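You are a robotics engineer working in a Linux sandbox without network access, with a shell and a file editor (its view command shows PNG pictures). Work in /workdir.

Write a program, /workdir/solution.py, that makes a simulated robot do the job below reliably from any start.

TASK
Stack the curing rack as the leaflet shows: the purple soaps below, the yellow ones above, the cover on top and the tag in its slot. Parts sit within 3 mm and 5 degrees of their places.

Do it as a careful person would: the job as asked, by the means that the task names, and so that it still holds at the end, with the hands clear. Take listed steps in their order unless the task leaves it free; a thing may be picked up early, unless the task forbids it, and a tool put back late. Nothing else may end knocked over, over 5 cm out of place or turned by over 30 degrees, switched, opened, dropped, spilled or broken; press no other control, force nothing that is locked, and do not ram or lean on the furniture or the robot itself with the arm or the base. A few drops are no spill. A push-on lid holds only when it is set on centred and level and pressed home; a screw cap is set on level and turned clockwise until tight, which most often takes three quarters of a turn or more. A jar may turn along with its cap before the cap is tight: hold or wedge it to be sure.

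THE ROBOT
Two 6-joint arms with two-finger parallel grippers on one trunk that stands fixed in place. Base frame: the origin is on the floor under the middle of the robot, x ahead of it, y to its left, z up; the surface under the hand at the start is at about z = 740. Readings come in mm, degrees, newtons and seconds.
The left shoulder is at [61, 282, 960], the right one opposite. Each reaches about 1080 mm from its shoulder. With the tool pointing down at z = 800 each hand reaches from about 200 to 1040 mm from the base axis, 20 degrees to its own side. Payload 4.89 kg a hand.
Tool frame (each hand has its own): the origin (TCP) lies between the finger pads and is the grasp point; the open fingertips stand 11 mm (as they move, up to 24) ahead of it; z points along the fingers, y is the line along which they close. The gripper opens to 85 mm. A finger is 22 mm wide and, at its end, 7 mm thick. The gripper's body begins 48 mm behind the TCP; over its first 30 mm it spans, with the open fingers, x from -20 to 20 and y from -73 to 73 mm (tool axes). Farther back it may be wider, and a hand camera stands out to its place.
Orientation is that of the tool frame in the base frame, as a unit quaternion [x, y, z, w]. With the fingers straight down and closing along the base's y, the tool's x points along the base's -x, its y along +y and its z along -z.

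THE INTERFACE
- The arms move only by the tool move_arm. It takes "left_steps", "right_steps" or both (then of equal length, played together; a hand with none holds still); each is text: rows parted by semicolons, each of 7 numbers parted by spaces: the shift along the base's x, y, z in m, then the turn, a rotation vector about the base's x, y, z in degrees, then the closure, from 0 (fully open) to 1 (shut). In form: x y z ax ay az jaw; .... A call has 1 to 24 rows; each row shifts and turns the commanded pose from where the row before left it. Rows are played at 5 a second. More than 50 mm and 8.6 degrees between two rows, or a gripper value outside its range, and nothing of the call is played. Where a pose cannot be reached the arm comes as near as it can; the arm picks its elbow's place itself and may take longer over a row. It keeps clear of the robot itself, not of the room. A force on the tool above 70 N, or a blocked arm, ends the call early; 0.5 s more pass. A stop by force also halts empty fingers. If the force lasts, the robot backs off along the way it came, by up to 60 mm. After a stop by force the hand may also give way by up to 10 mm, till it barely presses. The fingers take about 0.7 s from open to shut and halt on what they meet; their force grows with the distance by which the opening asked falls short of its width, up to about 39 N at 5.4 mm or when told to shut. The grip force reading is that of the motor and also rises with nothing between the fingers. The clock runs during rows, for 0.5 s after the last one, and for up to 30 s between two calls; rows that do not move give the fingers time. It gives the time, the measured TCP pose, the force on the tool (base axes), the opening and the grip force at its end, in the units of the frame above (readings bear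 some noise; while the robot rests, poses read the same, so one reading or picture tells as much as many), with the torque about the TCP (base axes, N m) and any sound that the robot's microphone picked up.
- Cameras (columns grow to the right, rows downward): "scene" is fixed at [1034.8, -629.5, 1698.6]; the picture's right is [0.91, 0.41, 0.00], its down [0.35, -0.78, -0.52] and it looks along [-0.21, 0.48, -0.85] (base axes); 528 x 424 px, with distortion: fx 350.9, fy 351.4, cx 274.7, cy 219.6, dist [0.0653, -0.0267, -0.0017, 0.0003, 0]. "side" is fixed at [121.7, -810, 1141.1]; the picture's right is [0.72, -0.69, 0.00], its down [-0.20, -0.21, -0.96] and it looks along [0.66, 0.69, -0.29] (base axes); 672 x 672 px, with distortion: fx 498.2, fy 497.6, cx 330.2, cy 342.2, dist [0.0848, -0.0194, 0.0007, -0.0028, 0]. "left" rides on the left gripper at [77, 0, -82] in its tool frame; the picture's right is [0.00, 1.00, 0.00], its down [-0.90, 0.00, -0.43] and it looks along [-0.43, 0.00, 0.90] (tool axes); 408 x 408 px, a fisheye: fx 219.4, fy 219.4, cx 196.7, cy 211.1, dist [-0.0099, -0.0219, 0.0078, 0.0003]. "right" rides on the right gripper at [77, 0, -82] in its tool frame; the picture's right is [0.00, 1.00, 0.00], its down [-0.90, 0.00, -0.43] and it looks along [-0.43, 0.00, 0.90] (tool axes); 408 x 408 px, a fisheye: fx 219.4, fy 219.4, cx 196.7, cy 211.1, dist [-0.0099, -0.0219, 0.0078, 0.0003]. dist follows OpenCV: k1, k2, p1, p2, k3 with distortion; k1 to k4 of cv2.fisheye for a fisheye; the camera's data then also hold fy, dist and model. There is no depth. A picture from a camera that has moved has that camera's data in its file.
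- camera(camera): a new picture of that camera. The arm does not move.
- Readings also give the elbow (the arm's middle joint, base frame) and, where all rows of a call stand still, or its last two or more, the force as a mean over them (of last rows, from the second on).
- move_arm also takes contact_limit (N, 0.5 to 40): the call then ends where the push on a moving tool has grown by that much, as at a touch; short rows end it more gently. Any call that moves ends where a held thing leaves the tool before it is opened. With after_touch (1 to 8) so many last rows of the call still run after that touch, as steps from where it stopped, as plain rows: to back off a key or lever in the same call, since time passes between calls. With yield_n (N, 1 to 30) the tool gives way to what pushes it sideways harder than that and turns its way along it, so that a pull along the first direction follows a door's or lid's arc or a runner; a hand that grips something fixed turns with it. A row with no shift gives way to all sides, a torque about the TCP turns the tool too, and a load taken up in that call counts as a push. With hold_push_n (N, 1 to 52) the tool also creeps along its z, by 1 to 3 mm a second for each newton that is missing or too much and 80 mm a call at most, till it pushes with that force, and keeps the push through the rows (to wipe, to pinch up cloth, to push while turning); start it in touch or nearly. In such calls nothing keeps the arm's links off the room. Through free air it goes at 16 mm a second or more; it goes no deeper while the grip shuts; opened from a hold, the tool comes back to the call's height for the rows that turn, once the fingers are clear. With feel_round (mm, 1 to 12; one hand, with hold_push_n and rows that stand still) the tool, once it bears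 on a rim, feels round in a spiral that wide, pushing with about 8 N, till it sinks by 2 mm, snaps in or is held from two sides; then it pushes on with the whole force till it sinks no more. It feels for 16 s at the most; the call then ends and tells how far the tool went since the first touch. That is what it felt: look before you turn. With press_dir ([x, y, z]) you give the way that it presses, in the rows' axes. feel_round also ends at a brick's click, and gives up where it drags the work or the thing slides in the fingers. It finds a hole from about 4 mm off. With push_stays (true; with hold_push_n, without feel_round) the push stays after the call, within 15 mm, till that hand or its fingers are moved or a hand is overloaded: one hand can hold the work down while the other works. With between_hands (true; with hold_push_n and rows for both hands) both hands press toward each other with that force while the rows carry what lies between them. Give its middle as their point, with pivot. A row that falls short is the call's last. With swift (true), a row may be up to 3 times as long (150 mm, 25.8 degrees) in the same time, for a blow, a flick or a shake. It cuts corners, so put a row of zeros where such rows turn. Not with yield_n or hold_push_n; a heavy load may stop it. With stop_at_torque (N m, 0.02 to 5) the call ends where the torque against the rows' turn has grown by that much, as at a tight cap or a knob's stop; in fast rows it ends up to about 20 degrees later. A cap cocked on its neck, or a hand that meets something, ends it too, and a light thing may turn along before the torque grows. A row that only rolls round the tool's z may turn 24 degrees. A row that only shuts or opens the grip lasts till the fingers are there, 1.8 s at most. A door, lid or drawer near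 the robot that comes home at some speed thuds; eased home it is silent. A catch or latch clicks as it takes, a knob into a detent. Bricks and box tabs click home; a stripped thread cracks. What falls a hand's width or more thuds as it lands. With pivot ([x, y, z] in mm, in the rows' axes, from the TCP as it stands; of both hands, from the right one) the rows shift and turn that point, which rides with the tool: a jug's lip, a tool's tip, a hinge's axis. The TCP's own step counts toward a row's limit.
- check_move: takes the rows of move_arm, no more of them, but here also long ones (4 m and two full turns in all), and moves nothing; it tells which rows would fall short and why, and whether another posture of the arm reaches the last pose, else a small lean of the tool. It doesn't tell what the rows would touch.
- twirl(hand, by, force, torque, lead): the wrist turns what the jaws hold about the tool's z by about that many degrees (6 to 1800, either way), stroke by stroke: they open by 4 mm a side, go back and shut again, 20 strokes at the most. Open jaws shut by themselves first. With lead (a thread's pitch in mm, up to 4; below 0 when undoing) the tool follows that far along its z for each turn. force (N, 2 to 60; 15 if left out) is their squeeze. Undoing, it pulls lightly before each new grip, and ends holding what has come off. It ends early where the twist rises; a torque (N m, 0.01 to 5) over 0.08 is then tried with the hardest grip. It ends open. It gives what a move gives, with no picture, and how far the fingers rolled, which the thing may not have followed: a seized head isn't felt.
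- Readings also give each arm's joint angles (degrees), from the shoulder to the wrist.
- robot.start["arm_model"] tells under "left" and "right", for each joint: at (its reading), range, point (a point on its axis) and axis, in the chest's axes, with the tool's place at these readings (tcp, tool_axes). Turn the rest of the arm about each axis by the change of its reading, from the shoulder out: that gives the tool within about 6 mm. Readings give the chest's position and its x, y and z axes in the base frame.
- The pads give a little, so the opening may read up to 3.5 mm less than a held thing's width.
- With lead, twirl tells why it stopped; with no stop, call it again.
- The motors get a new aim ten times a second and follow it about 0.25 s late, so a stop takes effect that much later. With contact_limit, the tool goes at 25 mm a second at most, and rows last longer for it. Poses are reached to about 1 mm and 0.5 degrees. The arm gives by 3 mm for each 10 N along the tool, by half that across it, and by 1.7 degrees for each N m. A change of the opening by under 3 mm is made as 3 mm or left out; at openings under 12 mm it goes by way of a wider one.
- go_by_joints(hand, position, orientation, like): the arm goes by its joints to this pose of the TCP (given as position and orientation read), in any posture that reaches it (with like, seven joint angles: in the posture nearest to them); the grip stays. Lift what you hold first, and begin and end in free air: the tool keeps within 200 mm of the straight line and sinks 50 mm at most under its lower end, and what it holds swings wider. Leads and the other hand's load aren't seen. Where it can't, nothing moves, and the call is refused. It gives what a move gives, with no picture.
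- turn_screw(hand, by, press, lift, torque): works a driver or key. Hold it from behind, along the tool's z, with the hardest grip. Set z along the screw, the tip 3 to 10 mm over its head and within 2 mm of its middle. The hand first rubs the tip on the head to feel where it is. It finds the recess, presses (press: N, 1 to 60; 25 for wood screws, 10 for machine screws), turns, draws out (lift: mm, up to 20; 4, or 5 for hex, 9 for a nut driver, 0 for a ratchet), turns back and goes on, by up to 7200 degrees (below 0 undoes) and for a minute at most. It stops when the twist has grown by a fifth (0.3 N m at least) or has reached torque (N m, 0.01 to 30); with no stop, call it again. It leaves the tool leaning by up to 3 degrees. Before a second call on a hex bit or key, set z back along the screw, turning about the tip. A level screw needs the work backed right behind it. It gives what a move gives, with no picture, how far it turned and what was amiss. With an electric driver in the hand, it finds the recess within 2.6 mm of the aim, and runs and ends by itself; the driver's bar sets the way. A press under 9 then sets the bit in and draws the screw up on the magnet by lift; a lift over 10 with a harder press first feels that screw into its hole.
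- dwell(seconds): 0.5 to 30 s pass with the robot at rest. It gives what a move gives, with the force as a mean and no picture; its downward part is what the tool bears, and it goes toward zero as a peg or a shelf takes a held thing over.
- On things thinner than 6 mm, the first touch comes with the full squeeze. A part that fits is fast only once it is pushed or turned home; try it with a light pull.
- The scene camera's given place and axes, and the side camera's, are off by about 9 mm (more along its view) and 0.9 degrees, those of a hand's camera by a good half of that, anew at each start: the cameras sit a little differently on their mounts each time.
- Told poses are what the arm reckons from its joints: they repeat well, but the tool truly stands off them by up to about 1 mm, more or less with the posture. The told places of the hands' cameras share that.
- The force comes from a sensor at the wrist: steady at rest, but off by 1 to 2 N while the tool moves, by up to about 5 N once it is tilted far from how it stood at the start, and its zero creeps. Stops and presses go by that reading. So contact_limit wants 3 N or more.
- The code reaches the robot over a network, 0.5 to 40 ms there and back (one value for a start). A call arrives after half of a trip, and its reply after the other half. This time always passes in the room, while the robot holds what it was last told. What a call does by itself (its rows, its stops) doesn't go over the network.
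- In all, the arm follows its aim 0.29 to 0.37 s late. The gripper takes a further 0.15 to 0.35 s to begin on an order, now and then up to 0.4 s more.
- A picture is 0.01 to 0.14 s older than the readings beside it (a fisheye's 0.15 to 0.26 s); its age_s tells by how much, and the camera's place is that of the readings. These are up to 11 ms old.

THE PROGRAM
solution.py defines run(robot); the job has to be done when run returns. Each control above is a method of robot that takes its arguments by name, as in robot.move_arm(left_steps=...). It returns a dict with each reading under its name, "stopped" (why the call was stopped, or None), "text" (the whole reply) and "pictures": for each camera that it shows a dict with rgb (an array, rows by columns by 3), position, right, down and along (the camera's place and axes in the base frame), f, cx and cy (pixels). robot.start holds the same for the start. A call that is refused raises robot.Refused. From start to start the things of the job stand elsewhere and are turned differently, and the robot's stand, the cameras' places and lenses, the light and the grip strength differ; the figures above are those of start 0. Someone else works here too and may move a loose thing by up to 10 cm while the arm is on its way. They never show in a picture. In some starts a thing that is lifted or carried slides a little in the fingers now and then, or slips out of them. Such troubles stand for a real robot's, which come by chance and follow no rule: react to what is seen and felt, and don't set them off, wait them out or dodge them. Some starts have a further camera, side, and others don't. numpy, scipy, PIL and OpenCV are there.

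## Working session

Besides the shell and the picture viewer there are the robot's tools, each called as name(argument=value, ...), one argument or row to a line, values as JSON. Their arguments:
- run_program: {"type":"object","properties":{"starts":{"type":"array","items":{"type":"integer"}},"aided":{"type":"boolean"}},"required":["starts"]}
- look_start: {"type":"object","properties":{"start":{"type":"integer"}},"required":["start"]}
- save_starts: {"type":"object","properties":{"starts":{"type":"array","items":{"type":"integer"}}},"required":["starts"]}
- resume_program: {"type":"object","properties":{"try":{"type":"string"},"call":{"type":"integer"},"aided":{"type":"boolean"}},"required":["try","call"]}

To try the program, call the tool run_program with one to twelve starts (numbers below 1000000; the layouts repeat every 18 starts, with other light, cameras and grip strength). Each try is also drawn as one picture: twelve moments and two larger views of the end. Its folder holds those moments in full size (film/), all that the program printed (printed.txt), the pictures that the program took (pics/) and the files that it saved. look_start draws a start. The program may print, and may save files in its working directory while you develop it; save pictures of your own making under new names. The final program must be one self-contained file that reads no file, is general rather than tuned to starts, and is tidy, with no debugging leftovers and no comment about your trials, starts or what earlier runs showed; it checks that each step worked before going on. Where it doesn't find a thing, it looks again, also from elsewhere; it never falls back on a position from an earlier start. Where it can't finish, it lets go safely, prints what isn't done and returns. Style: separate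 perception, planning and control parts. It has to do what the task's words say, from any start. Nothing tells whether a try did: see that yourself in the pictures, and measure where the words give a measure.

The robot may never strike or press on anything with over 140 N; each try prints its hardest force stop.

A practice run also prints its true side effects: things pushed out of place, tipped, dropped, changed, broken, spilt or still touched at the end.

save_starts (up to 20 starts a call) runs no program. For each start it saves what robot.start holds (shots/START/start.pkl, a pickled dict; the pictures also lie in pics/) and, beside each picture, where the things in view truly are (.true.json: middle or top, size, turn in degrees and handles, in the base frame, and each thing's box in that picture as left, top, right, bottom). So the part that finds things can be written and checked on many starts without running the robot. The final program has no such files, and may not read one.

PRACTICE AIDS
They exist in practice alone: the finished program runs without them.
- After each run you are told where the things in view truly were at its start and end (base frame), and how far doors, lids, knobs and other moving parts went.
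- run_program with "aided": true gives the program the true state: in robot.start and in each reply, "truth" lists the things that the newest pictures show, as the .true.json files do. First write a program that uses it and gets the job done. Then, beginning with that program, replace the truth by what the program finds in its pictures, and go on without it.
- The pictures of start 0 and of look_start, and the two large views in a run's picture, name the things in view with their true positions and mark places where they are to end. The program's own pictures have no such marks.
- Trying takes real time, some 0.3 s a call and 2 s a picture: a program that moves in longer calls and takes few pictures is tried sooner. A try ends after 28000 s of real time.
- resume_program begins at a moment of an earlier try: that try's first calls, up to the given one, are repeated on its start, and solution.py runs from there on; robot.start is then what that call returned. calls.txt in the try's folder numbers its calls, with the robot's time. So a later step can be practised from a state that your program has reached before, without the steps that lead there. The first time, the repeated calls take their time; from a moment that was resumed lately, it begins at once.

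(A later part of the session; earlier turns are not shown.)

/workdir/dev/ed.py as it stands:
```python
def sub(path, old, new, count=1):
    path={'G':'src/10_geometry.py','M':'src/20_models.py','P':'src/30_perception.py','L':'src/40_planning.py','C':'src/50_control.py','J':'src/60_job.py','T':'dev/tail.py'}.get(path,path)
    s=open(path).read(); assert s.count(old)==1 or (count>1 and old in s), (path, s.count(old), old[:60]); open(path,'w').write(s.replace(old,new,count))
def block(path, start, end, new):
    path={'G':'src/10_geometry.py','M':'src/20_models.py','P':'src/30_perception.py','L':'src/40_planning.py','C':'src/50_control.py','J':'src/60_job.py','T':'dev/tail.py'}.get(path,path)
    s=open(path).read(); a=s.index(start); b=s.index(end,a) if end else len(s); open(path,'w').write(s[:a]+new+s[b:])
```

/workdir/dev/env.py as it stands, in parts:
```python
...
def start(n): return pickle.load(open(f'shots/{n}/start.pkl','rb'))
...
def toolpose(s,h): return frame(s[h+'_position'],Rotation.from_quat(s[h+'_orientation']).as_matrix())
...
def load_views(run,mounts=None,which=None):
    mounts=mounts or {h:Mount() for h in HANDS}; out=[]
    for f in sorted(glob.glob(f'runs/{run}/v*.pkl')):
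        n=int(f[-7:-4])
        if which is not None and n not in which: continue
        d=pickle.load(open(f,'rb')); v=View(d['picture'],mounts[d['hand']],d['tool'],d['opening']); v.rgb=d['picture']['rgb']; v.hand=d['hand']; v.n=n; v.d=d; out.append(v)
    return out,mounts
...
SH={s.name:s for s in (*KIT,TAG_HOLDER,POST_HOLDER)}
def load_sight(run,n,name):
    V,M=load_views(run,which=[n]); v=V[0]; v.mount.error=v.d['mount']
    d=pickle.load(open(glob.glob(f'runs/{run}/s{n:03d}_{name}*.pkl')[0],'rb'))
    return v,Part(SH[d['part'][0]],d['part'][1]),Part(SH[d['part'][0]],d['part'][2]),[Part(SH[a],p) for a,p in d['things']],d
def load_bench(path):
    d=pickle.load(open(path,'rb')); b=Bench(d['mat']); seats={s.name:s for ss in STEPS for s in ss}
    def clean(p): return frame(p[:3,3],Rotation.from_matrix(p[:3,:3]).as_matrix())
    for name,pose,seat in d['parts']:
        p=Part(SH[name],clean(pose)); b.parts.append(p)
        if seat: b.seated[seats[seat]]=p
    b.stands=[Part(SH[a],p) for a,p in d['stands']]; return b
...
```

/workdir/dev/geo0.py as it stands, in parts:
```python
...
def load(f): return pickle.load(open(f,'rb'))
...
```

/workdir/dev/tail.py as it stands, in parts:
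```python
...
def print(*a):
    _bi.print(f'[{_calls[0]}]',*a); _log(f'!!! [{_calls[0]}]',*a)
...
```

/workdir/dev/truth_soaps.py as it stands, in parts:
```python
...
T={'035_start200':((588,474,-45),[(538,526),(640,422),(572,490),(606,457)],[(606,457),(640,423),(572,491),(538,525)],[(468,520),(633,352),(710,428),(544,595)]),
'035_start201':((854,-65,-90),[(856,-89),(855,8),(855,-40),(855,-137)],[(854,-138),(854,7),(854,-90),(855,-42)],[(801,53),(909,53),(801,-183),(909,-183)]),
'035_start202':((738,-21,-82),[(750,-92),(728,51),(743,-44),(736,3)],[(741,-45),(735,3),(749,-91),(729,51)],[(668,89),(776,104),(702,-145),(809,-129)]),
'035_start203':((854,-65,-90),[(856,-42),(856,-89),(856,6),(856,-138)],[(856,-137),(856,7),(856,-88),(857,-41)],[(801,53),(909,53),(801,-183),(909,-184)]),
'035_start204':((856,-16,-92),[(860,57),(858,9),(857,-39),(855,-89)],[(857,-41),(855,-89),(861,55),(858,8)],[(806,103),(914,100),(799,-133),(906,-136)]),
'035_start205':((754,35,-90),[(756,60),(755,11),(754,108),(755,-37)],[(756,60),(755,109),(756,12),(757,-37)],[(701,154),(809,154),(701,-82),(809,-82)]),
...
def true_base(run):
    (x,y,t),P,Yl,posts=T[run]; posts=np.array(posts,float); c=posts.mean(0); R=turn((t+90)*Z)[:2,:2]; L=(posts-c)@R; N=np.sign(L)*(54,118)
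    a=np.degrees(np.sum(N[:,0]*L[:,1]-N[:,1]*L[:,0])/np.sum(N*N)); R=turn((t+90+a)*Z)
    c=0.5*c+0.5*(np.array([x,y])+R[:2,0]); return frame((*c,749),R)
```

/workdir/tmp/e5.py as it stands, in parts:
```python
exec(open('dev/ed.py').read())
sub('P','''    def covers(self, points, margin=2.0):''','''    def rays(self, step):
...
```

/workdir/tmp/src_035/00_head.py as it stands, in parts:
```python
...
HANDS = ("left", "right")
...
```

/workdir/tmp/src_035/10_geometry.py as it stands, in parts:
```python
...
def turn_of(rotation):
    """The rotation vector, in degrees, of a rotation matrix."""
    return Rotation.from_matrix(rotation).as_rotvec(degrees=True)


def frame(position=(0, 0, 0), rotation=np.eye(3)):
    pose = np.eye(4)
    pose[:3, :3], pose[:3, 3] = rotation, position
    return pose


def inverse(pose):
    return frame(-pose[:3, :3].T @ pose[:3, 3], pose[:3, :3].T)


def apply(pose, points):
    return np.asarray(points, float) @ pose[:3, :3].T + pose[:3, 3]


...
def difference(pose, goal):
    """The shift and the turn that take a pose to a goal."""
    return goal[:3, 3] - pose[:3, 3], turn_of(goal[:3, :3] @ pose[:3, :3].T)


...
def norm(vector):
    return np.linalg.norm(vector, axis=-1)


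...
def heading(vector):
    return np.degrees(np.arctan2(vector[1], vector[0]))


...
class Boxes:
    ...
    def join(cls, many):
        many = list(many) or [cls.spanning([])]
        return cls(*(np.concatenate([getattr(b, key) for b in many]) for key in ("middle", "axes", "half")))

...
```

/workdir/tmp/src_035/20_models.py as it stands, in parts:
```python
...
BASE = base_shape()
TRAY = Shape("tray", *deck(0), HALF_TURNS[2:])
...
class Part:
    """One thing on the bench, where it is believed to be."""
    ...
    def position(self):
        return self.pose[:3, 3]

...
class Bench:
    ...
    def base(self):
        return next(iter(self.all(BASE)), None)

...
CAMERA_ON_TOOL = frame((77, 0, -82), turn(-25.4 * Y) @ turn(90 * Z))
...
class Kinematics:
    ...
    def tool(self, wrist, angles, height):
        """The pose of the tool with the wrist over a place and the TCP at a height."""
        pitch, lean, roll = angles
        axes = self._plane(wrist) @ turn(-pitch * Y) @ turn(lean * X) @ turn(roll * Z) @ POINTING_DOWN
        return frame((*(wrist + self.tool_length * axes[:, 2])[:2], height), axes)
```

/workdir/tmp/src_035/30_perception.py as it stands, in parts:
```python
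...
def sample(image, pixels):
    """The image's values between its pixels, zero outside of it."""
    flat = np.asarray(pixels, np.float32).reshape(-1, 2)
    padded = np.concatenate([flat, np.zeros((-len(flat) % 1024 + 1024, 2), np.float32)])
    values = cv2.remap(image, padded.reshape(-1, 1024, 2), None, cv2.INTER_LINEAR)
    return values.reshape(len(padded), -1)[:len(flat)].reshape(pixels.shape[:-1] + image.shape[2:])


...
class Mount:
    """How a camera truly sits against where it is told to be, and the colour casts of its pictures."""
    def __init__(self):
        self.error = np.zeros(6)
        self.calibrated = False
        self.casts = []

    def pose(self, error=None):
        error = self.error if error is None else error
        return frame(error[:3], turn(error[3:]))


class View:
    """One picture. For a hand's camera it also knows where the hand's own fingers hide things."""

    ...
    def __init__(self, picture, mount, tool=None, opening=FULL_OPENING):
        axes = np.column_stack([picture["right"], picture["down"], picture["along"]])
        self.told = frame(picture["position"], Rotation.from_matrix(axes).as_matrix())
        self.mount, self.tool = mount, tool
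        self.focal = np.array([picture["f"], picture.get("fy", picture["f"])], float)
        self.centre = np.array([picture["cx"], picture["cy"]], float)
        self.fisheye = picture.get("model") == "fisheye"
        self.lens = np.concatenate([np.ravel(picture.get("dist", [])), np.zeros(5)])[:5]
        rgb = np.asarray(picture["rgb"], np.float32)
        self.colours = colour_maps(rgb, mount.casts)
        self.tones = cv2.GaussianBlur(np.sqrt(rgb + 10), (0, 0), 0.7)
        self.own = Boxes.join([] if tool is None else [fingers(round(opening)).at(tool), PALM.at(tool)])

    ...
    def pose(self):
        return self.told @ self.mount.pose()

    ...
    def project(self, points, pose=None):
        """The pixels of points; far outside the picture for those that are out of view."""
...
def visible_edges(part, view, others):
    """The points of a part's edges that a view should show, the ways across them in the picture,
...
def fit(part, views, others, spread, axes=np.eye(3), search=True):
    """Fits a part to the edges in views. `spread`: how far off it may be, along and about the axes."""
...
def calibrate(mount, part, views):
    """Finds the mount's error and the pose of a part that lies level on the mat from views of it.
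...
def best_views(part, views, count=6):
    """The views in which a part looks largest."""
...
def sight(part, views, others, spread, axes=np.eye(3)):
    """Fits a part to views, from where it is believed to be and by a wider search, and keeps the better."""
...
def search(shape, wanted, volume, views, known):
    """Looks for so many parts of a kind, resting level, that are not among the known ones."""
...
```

```bash
cd /workdir && cat > dev/t58.py <<'E'
exec(open('dev/env.py').read()); exec(open('dev/truth_soaps.py').read())
res={}
for run in T:
    D={}
    for f in sorted(glob.glob(f'runs/{run}/s*_hand.pkl')):
        n=int(f.split('/')[-1][1:4]); v,a,b,others,d=load_sight(run,n,'hand'); ax=v.tool[:3,:3]
        r=fit(b,[v],others,(1.5,2,1.5,0.4,0.5,0.4),ax,search=False); y=(ax.T@(r.pose[:3,3]-b.position))[1]
        alone=len(visible_edges(b,v,[])[0])
        res[run,n]=(v.hand,b.shape.name,round(v.opening),y,r.share,r.count,alone)
        if r.share>0.7: D.setdefault((v.hand,b.shape.name.split()[-1]+str(round(v.opening/2)*2)),[]).append(y)
    print(run[9:],' | '.join(f'{h[0]} {k} {np.mean(y):+.1f}±{np.std(y):.1f}' for (h,k),y in sorted(D.items())))
pickle.dump(res,open('tmp/side.pkl','wb'))
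E
python3 dev/t58.py
```

```text
Traceback (most recent call last):
  File "/workdir/dev/t58.py", line 9, in <module>
    res[run,n]=(v.hand,b.shape.name,round(v.opening),y,r.share,r.count,alone)
                                          ^^^^^^^^^
AttributeError: 'View' object has no attribute 'opening'
```

```bash
cd /workdir && sed -i "s/v\.opening/v.d['opening']/g" dev/t58.py && python3 dev/t58.py
```

```text
200 l cover18 -0.3±0.1 | l post20 -0.4±0.3 | l soap26 -0.4±0.2 | l soap58 -0.2±0.0 | l soap80 -0.3±0.6 | l tray26 -0.6±0.0
201 l post20 +0.5±0.1 | l soap26 +0.6±0.1 | l soap58 +0.6±0.0 | l soap80 -0.2±0.3 | l tray26 -0.2±0.1 | r post20 +0.9±0.2 | r soap80 -0.0±0.5
202 l post20 +0.8±0.3 | l soap26 +0.9±0.2 | l soap80 +1.3±0.0 | r post20 +1.4±0.2 | r soap26 +1.1±0.0 | r soap80 +0.8±0.5
203 l post20 +0.1±0.2 | l soap58 -0.3±0.0 | l soap80 -0.0±0.2 | l tray26 +0.6±0.1 | r post20 -0.4±0.2 | r soap26 -0.4±0.1 | r soap58 -0.2±0.0 | r soap80 +0.1±0.9
204 l post20 -0.2±0.2 | l soap58 -0.1±0.0 | l soap80 -0.1±0.4 | l tray24 +0.7±0.0 | l tray26 +0.3±0.1 | r post20 -0.6±0.2 | r soap26 -0.1±0.2 | r soap80 +0.3±0.7
205 l post20 +0.3±0.2 | l soap26 +0.2±0.2 | l soap58 +0.5±0.0 | l soap80 +0.2±0.0 | l tray26 +0.3±0.2 | r cover18 -0.6±0.1 | r post20 +0.5±0.1 | r soap26 +0.9±0.1 | r soap58 -0.1±0.0 | r soap80 -0.2±0.4
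206 l post20 -0.8±0.1 | l soap26 -0.7±0.1 | l soap80 -1.0±0.2 | l tray26 -0.9±0.0 | r cover80 -0.9±0.0 | r post20 -0.9±0.2 | r soap26 -1.3±0.1 | r soap80 +0.6±0.5
207 l post20 +0.1±0.2 | l soap26 +0.3±0.1 | l soap58 -0.2±0.3 | l soap80 -0.4±0.3 | l tray26 -0.4±0.0 | r post20 +0.6±0.0 | r soap26 +0.4±0.0 | r soap80 -0.0±0.4
208 l post20 -1.2±0.1 | l soap26 -0.9±0.1 | l soap80 -0.5±0.4 | l tray26 -0.7±0.1 | r post20 -1.5±0.2 | r soap26 -1.5±0.0 | r soap80 -0.4±0.4
209 l post20 -0.1±0.1 | l soap26 -0.1±0.3 | l soap58 +0.1±0.0 | l soap80 +0.1±0.1 | l tray26 +0.5±0.2 | r post20 -1.0±0.2 | r soap26 -0.9±0.1 | r soap80 -0.1±0.1
210 l post20 -0.0±0.1 | l soap26 -0.2±0.1 | l soap80 +0.0±0.2 | l tray26 +0.5±0.0 | r post20 -0.8±0.1 | r soap80 -0.5±0.8
211 l post20 -0.2±0.2 | l soap26 -0.2±0.2 | l soap80 +0.0±0.3 | l tray26 +0.4±0.1 | r post20 -1.5±0.1 | r soap80 -0.8±0.1
212 l post20 +0.6±0.1 | l soap26 +0.8±0.0 | l tray26 -0.2±0.0 | r cover18 +1.0±0.0 | r post20 +1.3±0.1 | r soap26 +1.3±0.0 | r soap80 +0.2±0.7
213 l post20 +0.3±0.1 | l soap26 +0.4±0.2 | l soap80 -0.1±0.0 | l tray26 -0.0±0.0 | r post20 +1.2±0.1 | r soap26 +1.2±0.2 | r soap80 -0.0±0.3
214 l post20 -0.1±0.1 | l soap26 -0.2±0.1 | l soap80 +0.1±0.2 | l tray26 +0.2±0.0 | r cover18 +0.0±0.2 | r post20 -0.8±0.1 | r soap80 +0.0±0.2
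215 l post20 +0.1±0.3 | l soap26 -0.1±0.1 | l soap80 +0.2±0.2 | l tray26 +0.3±0.2 | r cover18 +0.2±0.1 | r post20 -0.7±0.1 | r soap26 -0.7±0.1 | r soap80 +0.1±0.3
216 l post20 +0.3±0.0 | l soap26 +0.3±0.2 | l soap80 +0.3±0.1 | l tray26 -0.3±0.0 | r cover18 +1.0±0.0 | r post20 +0.7±0.2 | r soap26 +0.4±0.2 | r soap80 +0.3±0.6
217 l post20 -0.2±0.2 | l soap26 -0.4±0.1 | l soap80 -0.2±0.2 | l tray26 +0.1±0.2 | r post20 -0.7±0.2 | r soap26 -0.8±0.1 | r soap80 -0.2±0.3
```

```bash
cd /workdir && cat > dev/t59.py <<'E'
exec(open('dev/env.py').read()); exec(open('dev/truth_soaps.py').read())
res=pickle.load(open('tmp/side.pkl','rb')); rows=pickle.load(open('tmp/acc.pkl','rb'))
def finger_offset(views,x=11,zs=np.arange(-14,10,1.0),lo=36,hi=56):
    view=views[0]; tones=np.mean([v.tones for v in views],0).mean(2).astype(np.float32)
    ys=np.arange(lo,hi,0.1)
    def profile(side,shift):
        pts=np.stack(np.broadcast_arrays(x,side*ys[None]+shift,zs[:,None]),-1)
        t=sample(tones,view.project(apply(view.tool,pts))); return np.abs(t[:,8:]-t[:,:-8])
    S=np.arange(-3,3.01,0.1); c=[np.corrcoef(profile(1,s).ravel(),profile(-1,s).ravel())[0,1] for s in S]
    return S[np.argmax(c)],max(c)
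out=[]
for run in T:
    V,M=load_views(run,which=range(0,24)); last={}
    for n in range(24,140):
        try: d=pickle.load(open(f'runs/{run}/v{n:03d}.pkl','rb')); last[d['hand']]=d['mount']
        except FileNotFoundError: break
    line=''
    for h in last:
        M[h].error=last[h]; own=[v for v in V if v.hand==h and v.d['opening']>84]
        ref=[r[3] for (ru,n),r in res.items() if ru==run and r[0]==h and r[2]<40 and r[1] not in('tray','cover') and r[4]>0.7]
        s,c=finger_offset(own); s2,c2=finger_offset(own,lo=40,hi=70,zs=np.arange(-40,10,1.0)); out.append((run,h,np.mean(ref),s,s2)); line+=f' | {h} held {np.mean(ref):+.1f} fingers {s:+.1f} ({c:.2f}) {s2:+.1f} ({c2:.2f})'
    print(run[9:],line)
O=np.array([o[2:] for o in out]); print('sd',O.std(0),'diff',(O[:,1:]-O[:,:1]).mean(0),(O[:,1:]-O[:,:1]).std(0))
for k,name in ((2,'held'),(3,'fingers'),(4,'fingers2')):
    D={(o[0],o[1]):o[k] for o in out}; E=[]
    for r in rows:
        d=pickle.load(open(f'runs/{r[0]}/v{r[1]:03d}.pkl','rb')); y=(true_base(r[0])[:3,:3].T@d['tool'][:3,1])[:2]
        E.append((r[2]=='yellow',*r[5],*(r[5]-D[r[0],r[3]]*y)))
    E=np.array(E); print(name,'purple',E[E[:,0]==0,1:].std(0),'yellow',E[E[:,0]==1,1:].std(0),'max',norm(E[:,1:3]).max(),np.sort(norm(E[:,3:]))[-5:])
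E
python3 dev/t59.py
```

```text
200  | left held -0.4 fingers -0.7 (0.91) -0.7 (0.91)
201  | right held +0.9 fingers -0.7 (0.63) -0.8 (0.81) | left held +0.5 fingers +0.6 (0.94) +0.6 (0.96)
202  | left held +0.9 fingers +1.0 (0.97) +1.1 (0.97) | right held +1.4 fingers +1.2 (0.87) +1.3 (0.91)
203  | right held -0.4 fingers +0.6 (0.85) +0.7 (0.89) | left held +0.1 fingers +0.1 (0.97) +0.1 (0.96)
204  | right held -0.4 fingers +0.9 (0.91) +0.9 (0.91) | left held -0.2 fingers -0.1 (0.96) +0.0 (0.94)
205  | right held +0.6 fingers +1.2 (0.97) +1.2 (0.96) | left held +0.3 fingers +0.2 (0.97) +0.2 (0.97)
206  | left held -0.7 fingers -0.2 (0.91) -0.3 (0.92) | right held -0.9 fingers -1.9 (0.91) -1.9 (0.92)
207  | left held +0.1 fingers +0.5 (0.95) +0.5 (0.95) | right held +0.5 fingers -1.5 (0.83) -1.4 (0.88)
208  | right held -1.5 fingers -1.6 (0.92) -1.7 (0.90) | left held -1.1 fingers -0.5 (0.91) -0.5 (0.92)
209  | right held -0.9 fingers -0.3 (0.93) -0.3 (0.92) | left held -0.1 fingers +0.1 (0.93) +0.2 (0.95)
210  | left held -0.1 fingers -0.3 (0.92) -0.4 (0.93) | right held -0.8 fingers +0.4 (0.91) +0.5 (0.89)
211  | right held -1.5 fingers -0.1 (0.81) -0.1 (0.86) | left held -0.2 fingers +0.5 (0.95) +0.5 (0.95)
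212  | left held +0.7 fingers +1.1 (0.95) +1.1 (0.95) | right held +1.3 fingers +0.6 (0.97) +0.6 (0.97)
213  | right held +1.2 fingers -0.1 (0.93) -0.1 (0.92) | left held +0.4 fingers +0.5 (0.93) +0.5 (0.95)
214  | right held -0.8 fingers -0.8 (0.96) -0.8 (0.95) | left held -0.1 fingers -0.4 (0.83) -0.3 (0.91)
215  | left held +0.0 fingers +0.2 (0.94) +0.2 (0.94) | right held -0.7 fingers -0.9 (0.95) -0.8 (0.96)
216  | left held +0.3 fingers +0.0 (0.97) +0.0 (0.95) | right held +0.6 fingers +0.1 (0.97) +0.1 (0.97)
217  | right held -0.7 fingers +0.3 (0.95) +0.3 (0.95) | left held -0.2 fingers -0.5 (0.92) -0.4 (0.95)
sd [0.75 0.75 0.77] diff [0.05 0.06] [0.75 0.76]
held purple [0.67 0.63 0.74 0.69] yellow [1.05 0.71 1.17 0.64] max 2.9029887325894457 [2.63 2.75 3.06 3.23 4.17]
fingers purple [0.67 0.63 0.86 0.71] yellow [1.05 0.71 1.33 0.74] max 2.9029887325894457 [3.14 3.21 3.31 3.39 3.5 ]
fingers2 purple [0.67 0.63 0.85 0.72] yellow [1.05 0.71 1.34 0.74] max 2.9029887325894457 [3.14 3.21 3.29 3.31 3.5 ]
```

```bash
cd /workdir && cat > dev/t60.py <<'E'
exec(open('dev/env.py').read()); exec(open('dev/truth_soaps.py').read())
res=pickle.load(open('tmp/side.pkl','rb')); rows=pickle.load(open('tmp/acc.pkl','rb'))
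held={}
for (ru,n),r in res.items():
    if r[2]<40 and r[1] not in('tray','cover') and r[4]>0.7: held.setdefault((ru,r[0]),[]).append(r[3])
R=[]
for r in rows:
    d=pickle.load(open(f'runs/{r[0]}/v{r[1]:03d}.pkl','rb')); y=(true_base(r[0])[:3,:3].T@d['tool'][:3,1])[:2]
    R.append((r[3]=='right',r[4],np.mean(held[r[0],r[3]]),r[5]@y,r[6]@y,r[10]@y,r[12]@y,y[0]))
R=np.array(R)
for hand in (0,1):
    for w in (26,80):
        m=(R[:,0]==hand)&(R[:,1]==w); print('right' if hand else 'left',w,m.sum(),'slope on held of: true err, seen, aim-true, deck',[(round(np.polyfit(R[m,2],R[m,k],1)[0],2),round(np.corrcoef(R[m,2],R[m,k])[0,1],2)) for k in (3,4,5,6)],'mean',R[m,3:7].mean(0))
for run in ('035_start207','036_start212','035_start208','035_start203','035_start205'):
    print(run,[l for l in open(f'runs/{run}/log.txt') if l.startswith('calib')])
    for r,q in zip(rows,R):
        if r[0]==run and r[2]=='yellow': print('   ',r[3],r[4],'held',q[2].round(1),'y',q[7].round(1),'err',r[5].round(1),'seen',r[6].round(1),'deck',r[12].round(1))
E
python3 dev/t60.py
```

```text
left 26 34 slope on held of: true err, seen, aim-true, deck [(np.float64(0.24), np.float64(0.24)), (np.float64(0.33), np.float64(0.48)), (np.float64(0.47), np.float64(0.48)), (np.float64(0.71), np.float64(0.67))] mean [ 0.24  0.06 -0.01  0.24]
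left 80 38 slope on held of: true err, seen, aim-true, deck [(np.float64(0.24), np.float64(0.14)), (np.float64(0.45), np.float64(0.36)), (np.float64(0.01), np.float64(0.01)), (np.float64(0.26), np.float64(0.19))] mean [ 0.24 -0.04 -0.25  0.01]
right 26 19 slope on held of: true err, seen, aim-true, deck [(np.float64(0.68), np.float64(0.78)), (np.float64(0.6), np.float64(0.93)), (np.float64(0.27), np.float64(0.46)), (np.float64(0.95), np.float64(0.88))] mean [-0.03 -0.02 -0.03 -0.06]
right 80 53 slope on held of: true err, seen, aim-true, deck [(np.float64(0.2), np.float64(0.15)), (np.float64(0.17), np.float64(0.22)), (np.float64(-0.04), np.float64(-0.07)), (np.float64(0.15), np.float64(0.12))] mean [-0.12 -0.12 -0.01 -0.15]
035_start207 ['calibrated 0.87 10 [-0.29 -1.08  3.46  0.2   0.53 -0.05]\n', 'calibrated 0.81 9 [-6.32 -2.1  -4.93 -0.19 -0.05  0.53]\n']
    right 26.0 held 0.5 y -0.0 err [-0.9  0. ] seen [-0.4  0.3] deck [-1.4  0.5]
    right 80.0 held 0.5 y -1.0 err [-0.4 -0.1] seen [0.2 0.5] deck [-1.  1.]
    right 80.0 held 0.5 y -1.0 err [-1.9 -0.4] seen [-1.2 -0.6] deck [-1.4  0.8]
    right 80.0 held 0.5 y 1.0 err [-2.4 -1.6] seen [-1.1 -0.8] deck [-2.3  0. ]
036_start212 ['calibrated 0.85 10 [ 3.22  4.65 -2.75 -0.29  0.14  0.36]\n', 'calibrated 0.84 10 [-0.34  4.37  3.15 -0.04 -0.01 -0.2 ]\n']
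    right 26.0 held 1.3 y 0.0 err [-1.4  1. ] seen [-0.1  0.6] deck [-2.1  1.2]
    right 80.0 held 1.3 y 1.0 err [-2.9  0.4] seen [-1.2  0.1] deck [-2.1  0.4]
    right 80.0 held 1.3 y 1.0 err [-1.7  0.6] seen [-0.8  0.6] deck [-2.3  0.2]
    right 80.0 held 1.3 y -1.0 err [-2.5 -1.2] seen [-1.3 -0.4] deck [-2.   0.4]
035_start208 ['calibrated 0.87 10 [ 2.81  5.78 -4.7   0.07  0.17  0.04]\n', 'calibrated 0.87 9 [-1.82 -1.29  2.65 -0.56  0.06  0.28]\n']
    right 80.0 held -1.5 y -1.0 err [-1.  -0.2] seen [-0.8  0.2] deck [-1.1 -1.8]
    right 80.0 held -1.5 y 1.0 err [-1.  -0.8] seen [-0.7 -0.2] deck [-1.6 -2.9]
    right 80.0 held -1.5 y 1.0 err [-2.  -0.6] seen [-1.  -0.2] deck [-1.5 -2.8]
    right 26.0 held -1.5 y 0.0 err [-1.  -0.4] seen [-0.5 -0.9] deck [-1.2 -1.9]
035_start203 ['calibrated 0.83 10 [-0.2   1.51 -3.44 -0.39  0.24 -0.09]\n', 'calibrated 0.82 9 [-4.96 -1.15  1.86  0.41 -0.15  0.24]\n']
    right 80.0 held -0.4 y 1.0 err [1.1 0.4] seen [-0.2 -0.3] deck [1.4 0.1]
    right 80.0 held -0.4 y -1.0 err [2. 0.] seen [0.8 0.1] deck [ 1.6 -0. ]
    right 80.0 held -0.4 y -1.0 err [1.  1.2] seen [1.1 0.6] deck [1.6 0.1]
    right 26.0 held -0.4 y 0.0 err [ 0.9 -0.2] seen [-0.2 -0.1] deck [1.6 0.2]
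035_start205 ['calibrated 0.84 10 [-1.28 -1.98 -4.97 -0.81 -0.51 -0.6 ]\n', 'calibrated 0.87 10 [-0.39 -0.04  1.11 -0.03  0.07 -0.15]\n']
    right 80.0 held 0.6 y -1.0 err [ 2.  -0.2] seen [ 0.8 -0.2] deck [0.8 1.3]
    right 80.0 held 0.6 y -1.0 err [1.  0.4] seen [0.6 0.5] deck [0.6 1.2]
    right 80.0 held 0.6 y 1.0 err [1.  0.6] seen [0.8 0.1] deck [1.1 1.1]
    right 26.0 held 0.6 y 0.0 err [0.  1.2] seen [-0.   0.5] deck [0.7 1.4]
```

```bash
cd /workdir && cat > dev/t61.py <<'E'
exec(open('dev/env.py').read()); exec(open('dev/truth_soaps.py').read())
import re
res=pickle.load(open('tmp/side.pkl','rb')); rows=pickle.load(open('tmp/acc.pkl','rb'))
for run in ('036_start212','035_start208'):
    for h in HANDS:
        L=[]
        for f in sorted(glob.glob(f'runs/{run}/v*.pkl')):
            d=pickle.load(open(f,'rb')); p=d['picture']
            if d['hand']!=h: continue
            told=frame(p['position'],Rotation.from_matrix(np.column_stack([p['right'],p['down'],p['along']])).as_matrix()); rel=inverse(d['tool'])@told
            L.append([*rel[:3,3],*turn_of(rel[:3,:3]@CAMERA_ON_TOOL[:3,:3].T)])
        print(run,h,np.mean(L,0),np.std(L,0))
Q=[]
for r in rows:
    lines=open(f'runs/{r[0]}/log.txt').read().split('\n'); i=[k for k,l in enumerate(lines) if re.match(rf' +v{r[1]} ',l)][0]
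    at=np.array(re.search(r'at \[(.*?)\]',lines[i-1])[1].split(),float); R=true_base(r[0])[:3,:3]; Q.append((r[4],r[3]=='right',*(R.T@at)[:2],*r[6],*r[5]))
Q=np.array(Q)
for w in (26,80):
    m=Q[:,0]==w; print(w,'at sd',Q[m,2:4].std(0),'corr at/seen',[round(np.corrcoef(Q[m,2+k],Q[m,4+k])[0,1],2) for k in (0,1)],'corr at/true',[round(np.corrcoef(Q[m,2+k],Q[m,6+k])[0,1],2) for k in (0,1)],'corr seen/true',[round(np.corrcoef(Q[m,4+k],Q[m,6+k])[0,1],2) for k in (0,1)])
# held shift against tool y in the world
for run in ('036_start212','035_start208','035_start207','036_start213'):
    print(run,end=' ')
    for (ru,n),r in res.items():
        if ru==run and r[0]=='right' and r[4]>0.6:
            t=pickle.load(open(f'runs/{run}/v{n:03d}.pkl','rb'))['tool']; print(f'{r[2]}:{heading(t[:3,1]):.0f}:{r[3]:+.1f}',end=' ')
    print()
E
python3 dev/t61.py
```

```text
036_start212 left [ 77.29   0.35 -81.13  -0.    -0.05  -0.12] [0.28 0.34 0.17 0.07 0.05 0.05]
036_start212 right [ 77.36   0.7  -80.13  -0.03  -0.06  -0.11] [0.8  0.74 0.43 0.08 0.05 0.05]
035_start208 left [ 77.09  -0.46 -81.15   0.07  -0.13  -0.06] [0.36 0.34 0.24 0.07 0.08 0.06]
035_start208 right [ 77.46  -0.58 -80.4    0.06  -0.08  -0.05] [1.2  0.73 0.5  0.08 0.09 0.04]
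26 at sd [0.39 0.39] corr at/seen [np.float64(0.57), np.float64(-0.06)] corr at/true [np.float64(0.34), np.float64(-0.06)] corr seen/true [np.float64(0.57), np.float64(0.75)]
80 at sd [0.36 0.44] corr at/seen [np.float64(0.29), np.float64(0.22)] corr at/true [np.float64(0.23), np.float64(0.01)] corr seen/true [np.float64(0.82), np.float64(0.27)]
036_start212 20:120:+1.5 20:120:+1.3 20:120:+1.3 20:105:+1.4 20:105:+1.2 26:90:+1.2 26:90:+1.3 80:-0:-0.7 80:-0:-0.3 80:-0:-0.3 80:-0:-0.6 80:180:+0.7 80:180:+1.0 80:180:+0.4 20:120:+1.3 20:120:+1.2 20:105:+1.4 20:105:+1.3 20:105:+1.0 20:105:+1.4 18:180:+0.4 18:180:+1.0 
035_start208 20:105:-1.6 20:105:-1.5 80:-180:+0.3 80:-180:+0.2 80:0:-0.7 80:-0:-0.5 80:0:-0.7 80:0:-0.5 80:180:-0.5 26:90:-1.5 20:105:-1.2 20:105:-1.6 20:105:-1.7 20:105:-1.3 
035_start207 80:179:+0.3 80:179:+0.2 20:105:+0.6 20:105:+0.5 26:90:+0.4 26:90:+0.4 80:180:+0.0 80:180:-0.1 80:179:+0.1 80:179:+0.3 80:-0:-0.7 80:-1:-0.5 
036_start213 20:105:+1.1 20:105:+1.4 26:90:+1.1 26:90:+1.3 26:90:+1.0 26:90:+1.4 80:179:+0.3 80:179:-0.4 80:-180:+0.1 20:105:+0.7 20:105:+1.3 20:105:+1.1 80:90:+1.3 80:90:+1.2 
```

```bash
cd /workdir && cat > dev/t62.py <<'E'
exec(open('dev/env.py').read())
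def told(p): return frame(p['position'],Rotation.from_matrix(np.column_stack([p['right'],p['down'],p['along']])).as_matrix())
for run in ('036_start212','035_start208','035_start200'):
    for h in HANDS:
        L=[]
        for f in sorted(glob.glob(f'runs/{run}/v*.pkl')):
            d=pickle.load(open(f,'rb'))
            if d['hand']!=h: continue
            s,r=difference(d['tool']@CAMERA_ON_TOOL,told(d['picture'])); L.append([*s,*r,*d['tool'][:3,3],int(f[-7:-4])])
        if not L: continue
        L=np.array(L); print(run,h,'world mean',L[:,:6].mean(0),'sd',L[:,:6].std(0))
        if run=='036_start212' and h=='right':
            for l in L[::3]: print('     ',int(l[9]),l[6:9].round(),l[:3].round(1),l[3:6])
for n in (0,1,2,3,4,5):
    s=start(n); print(n,[np.concatenate(difference(toolpose(s,h)@CAMERA_ON_TOOL,told(s['pictures'][h]))) for h in HANDS])
print(d['picture'].keys())
E
python3 dev/t62.py
```

```text
036_start212 left world mean [-0.18  0.54 -0.88 -0.   -0.01  0.12] sd [0.2  0.16 0.17 0.06 0.07 0.04]
036_start212 right world mean [-0.64  1.17 -1.88  0.03 -0.01  0.13] sd [0.18 0.24 0.21 0.07 0.06 0.05]
      6 [ 878. -125.  961.] [-0.6  1.1 -2.2] [-0.02 -0.1   0.13]
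      9 [ 880. -283.  960.] [-0.6  1.  -1.9] [ 0.02 -0.04  0.1 ]
      18 [752. -80. 904.] [-0.5  1.1 -2.1] [-0.05  0.07  0.05]
      21 [787. -37. 921.] [-0.6  1.2 -2. ] [-0.07 -0.07  0.2 ]
      50 [635.  80. 896.] [-0.6  1.4 -2. ] [-0.03 -0.01  0.16]
      53 [707. 103. 867.] [-1.   0.9 -2.2] [ 0.13 -0.06  0.13]
      66 [ 634. -165.  897.] [-0.5  1.2 -2.1] [ 0.11 -0.01  0.12]
      69 [ 814. -134.  868.] [-0.5  1.3 -1.9] [ 0.07 -0.04  0.17]
      72 [ 702. -120.  946.] [-0.4  1.1 -1.7] [ 0.04 -0.02  0.1 ]
      81 [759. -88. 949.] [-0.7  1.2 -2.2] [-0.03 -0.05  0.06]
      84 [ 619. -362.  845.] [-0.6  1.3 -1.5] [ 0.09 -0.02  0.13]
      87 [759.  47. 922.] [-0.5  1.4 -1.7] [-0.02  0.01  0.17]
      90 [ 662. -458.  804.] [-0.3  1.2 -1.6] [ 0.03 -0.04  0.09]
      93 [760.  -4. 968.] [-0.7  1.7 -2. ] [-0.04  0.08  0.16]
      96 [ 727. -239.  805.] [-0.7  1.2 -1.4] [-0.01  0.06  0.14]
      99 [759. -52. 999.] [-0.6  1.4 -2. ] [0.14 0.02 0.08]
      102 [636. 190. 897.] [-0.8  1.2 -1.8] [ 0.01 -0.    0.1 ]
      105 [705. 102. 961.] [-0.5  1.2 -1.8] [ 0.08 -0.03  0.11]
      108 [ 634. -221.  873.] [-0.9  1.1 -1.8] [ 0.18 -0.05  0.2 ]
      111 [ 705. -134. 1002.] [-0.5  1.3 -1.8] [ 0.11 -0.06  0.1 ]
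      119 [ 812. -135. 1056.] [-0.5  0.8 -2.2] [0.07 0.01 0.12]
      122 [ 686.   39. 1005.] [-0.5  0.7 -1.6] [0.06 0.03 0.16]
      125 [ 862. -310.  854.] [-0.5  1.  -1.9] [-0.1  0.1  0.1]
      128 [ 760.  -17. 1018.] [-0.6  1.3 -1.9] [0.04 0.1  0.12]
      131 [ 701. -119. 1053.] [-0.5  1.3 -1.7] [ 0.01 -0.05  0.14]
035_start208 left world mean [-0.32 -0.57 -0.83 -0.15 -0.07  0.06] sd [0.22 0.24 0.19 0.06 0.06 0.05]
035_start208 right world mean [-0.62 -1.08 -1.9  -0.12 -0.06  0.04] sd [0.2  0.24 0.22 0.07 0.06 0.03]
035_start200 left world mean [-0.18 -0.54 -0.83  0.11 -0.03  0.03] sd [0.23 0.26 0.17 0.07 0.07 0.05]
0 [array([ 0.5 ,  0.35, -0.8 ,  0.07, -0.14, -0.08]), array([ 0.3 ,  1.35, -1.7 ,  0.06, -0.12, -0.07])]
1 [array([ 0.2 , -0.15, -0.7 , -0.02, -0.12, -0.07]), array([ 0.87, -0.85, -1.51, -0.03, -0.18, -0.04])]
2 [array([ 0.6 , -0.2 , -0.6 , -0.01, -0.09, -0.09]), array([ 1.4 ,  0.26, -1.6 , -0.05, -0.11, -0.06])]
3 [array([ 0.5 , -0.2 , -0.8 , -0.07, -0.12, -0.02]), array([ 1.  , -0.5 , -1.8 , -0.04, -0.13,  0.03])]
4 [array([ 0.7 ,  0.3 , -0.7 ,  0.02, -0.  , -0.05]), array([ 0.96,  0.26, -1.35,  0.01, -0.05,  0.04])]
5 [array([ 0.4 ,  0.49, -0.7 , -0.02, -0.05, -0.03]), array([ 0.4 ,  1.2 , -1.9 , -0.06, -0.11,  0.01])]
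dict_keys(['position', 'right', 'down', 'along', 'f', 'cx', 'cy', 'fy', 'dist', 'model', 'age_s', 'rgb'])
```

```bash
cd /workdir && python3 - <<'E'
exec(open('dev/ed.py').read())
sub('P','''        self.error = np.zeros(6)
        self.calibrated = False
        self.casts = []
''','''        self.error = np.zeros(6)
        self.calibrated = False
        self.on_tool = None
        self.casts = []

    def riding(self, told, tool):
        """The told pose of a hand's camera, kept rigid against the tool so that both share their errors."""
        if self.on_tool is None:
            self.on_tool = inverse(tool) @ told
        return tool @ self.on_tool
''')
sub('P','''        self.told = frame(picture["position"], Rotation.from_matrix(axes).as_matrix())
''','''        told = frame(picture["position"], Rotation.from_matrix(axes).as_matrix())
        self.told = told if tool is None else mount.riding(told, tool)
''')
E
cat > dev/t63.py <<'E'
exec(open('dev/env.py').read()); exec(open('dev/truth_soaps.py').read())
res=pickle.load(open('tmp/side.pkl','rb')); rows=pickle.load(open('tmp/acc.pkl','rb')); mode=sys.argv[1]
if mode=='old': Mount.riding=lambda s,told,tool: told
out=[]; held=[]; shares=[]
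for run in T:
    last=int(sorted(glob.glob(f'runs/{run}/p*.pkl'))[0][-7:-4]); V,M=load_views(run); b=load_bench(f'runs/{run}/p{last:03d}.pkl'); B=true_base(run); R=B[:3,:3]
    for h in HANDS:
        own=best_views(b.base,[v for v in V[:last] if v.hand==h],10)
        if len(own)>4: p=Part(BASE,b.base.pose); shares.append((h=='right',calibrate(M[h],p,own),*(R.T@(p.position-B[:3,3]))))
    def sights(n,name):
        d=pickle.load(open(glob.glob(f'runs/{run}/s{n:03d}_{name}*.pkl')[0],'rb')); return V[n],Part(SH[d['part'][0]],d['part'][2]),[Part(SH[a],p) for a,p in d['things']]
    for r in rows:
        if r[0]!=run: continue
        v,p,others=sights(r[1],r[2]); S=np.array(T[run][1 if r[2]=='purple' else 2],float); t=S[norm(S-p.position[:2]).argmin()]
        s=sight(p,[v],others,(2,2,2,1,1,1.5)); deck=[q for q in others if q.shape is (BASE if r[2]=='purple' else TRAY)][0]; sd=sight(deck,[v],others+[p],(2.5,2.5,2,0.05,0.05,1))
        out.append((v.hand=='right',r[2]=='yellow',*(R.T@(s.pose[:3,3]-(*t,800 if r[2]=='purple' else 894))),*(R.T@(sd.pose[:3,3]-B[:3,3]-(0,0,0 if r[2]=='purple' else 104))),s.edges,sd.edges))
    for (ru,n),r in res.items():
        if ru==run and r[1]=='post' and r[4]>0.7 and n%2:
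            v,p,others=sights(n,'hand'); ax=v.tool[:3,:3]; f=fit(p,[v],others,(1.5,2,1.5,0.4,0.5,0.4),ax,search=False); held.append((v.hand=='right',(ax.T@(f.pose[:3,3]-p.position))[1]))
O,H,C=np.array(out),np.array(held),np.array(shares)
for k in (0,1):
    m=O[:,0]==k; c=C[C[:,0]==k]; print(mode,HANDS[k],'calib share',c[:,1].mean().round(3),'base-true',c[:,2:].mean(0),c[:,2:].std(0),'| held y',H[H[:,0]==k,1].mean().round(2),H[H[:,0]==k,1].std().round(2))
    print('     soap-true',O[m,2:5].mean(0),O[m,2:5].std(0),'deck-true',O[m,5:8].mean(0),O[m,5:8].std(0),'edges',O[m,8:].mean(0))
E
(timeout 570 python3 dev/t63.py old > tmp/o1.txt 2>&1 &); timeout 570 python3 dev/t63.py new; sleep 15; cat tmp/o1.txt
```

```text
new left calib share 0.849 base-true [-0.15  0.06 -0.2 ] [0.37 0.41 0.25] | held y 0.03 0.23
     soap-true [-0.19 -0.37 -0.2 ] [0.58 0.57 0.45] deck-true [ 0.    0.02 -0.11] [0.35 0.51 0.26] edges [0.84 0.82]
new right calib share 0.855 base-true [-0.14  0.03 -0.14] [0.39 0.37 0.27] | held y -0.02 0.27
     soap-true [-0.08  0.37 -0.24] [0.45 0.65 0.53] deck-true [-0.17 -0.03 -0.03] [0.56 0.65 0.28] edges [0.85 0.82]
old left calib share 0.851 base-true [-0.21  0.09 -0.29] [0.45 0.42 0.24] | held y -0.03 0.5
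     soap-true [-0.3  -0.26 -0.28] [0.6  0.68 0.49] deck-true [-0.11  0.15 -0.18] [0.48 0.53 0.27] edges [0.84 0.82]
old right calib share 0.857 base-true [-0.19  0.01 -0.57] [0.74 0.94 0.21] | held y -0.07 0.94
     soap-true [-0.11  0.04 -0.61] [0.78 1.14 0.5 ] deck-true [-0.26 -0.39 -0.4 ] [1.09 1.21 0.29] edges [0.86 0.82]
```

```bash
cd /workdir && python3 - <<'E'
import pickle,numpy as np,re,glob
res=pickle.load(open('tmp/side.pkl','rb'))
for name in ('post','tray','cover','soap'):
    for second in (0,1):
        r=np.array([v[5]/max(v[6],1) for (ru,n),v in res.items() if name in v[1] and (((ru,n-1) in res)==bool(second))]); print(name,second,len(r),np.percentile(r,[0,5,25,50]).round(2),(r<0.75).mean().round(2))
E=[]
for f in glob.glob('runs/03[056]_*/log.txt')+glob.glob('runs/029_*/log.txt'):
    for l in open(f):
        m=re.match(r' +v\d+ (base|tray): e([\d.]+) c([-\d.]+) n(\d+) \[(.*?)\]',l)
        if m and float(m[2])<0.6: E.append((float(m[2]),float(m[3]),int(m[4]),round(float(np.linalg.norm(np.array(m[5].split(),float))),1)))
print(sorted(E))
E
```

```text
post 0 145 [0.98 0.99 1.   1.01] 0.0
post 1 148 [0.95 0.99 1.   1.02] 0.0
tray 0 19 [0.99 0.99 1.   1.  ] 0.0
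tray 1 18 [0.99 0.99 1.   1.  ] 0.0
cover 0 18 [0.99 0.99 1.   1.01] 0.0
cover 1 20 [0.99 0.99 1.   1.  ] 0.0
soap 0 191 [0.5  0.98 0.99 1.  ] 0.01
soap 1 153 [0.38 0.54 0.62 0.99] 0.29
[(0.48, 0.94, 645, 0.6), (0.49, 0.82, 398, 0.8), (0.5, 0.5, 305, 0.8), (0.5, 0.72, 414, 0.9), (0.51, 0.59, 310, 0.4), (0.51, 0.66, 446, 0.7), (0.52, 0.52, 493, 0.7), (0.54, 0.65, 315, 0.6), (0.54, 0.71, 422, 0.8), (0.55, 0.62, 354, 0.9), (0.55, 0.84, 146, 0.3), (0.56, 0.5, 250, 0.3), (0.56, 0.72, 308, 0.6), (0.57, 0.64, 162, 0.4), (0.58, 0.55, 295, 0.4), (0.58, 0.65, 449, 1.3), (0.58, 0.7, 413, 1.2), (0.58, 0.87, 467, 0.8), (0.58, 0.88, 342, 0.2), (0.58, 0.88, 387, 0.6), (0.58, 0.9, 395, 1.5)]
```

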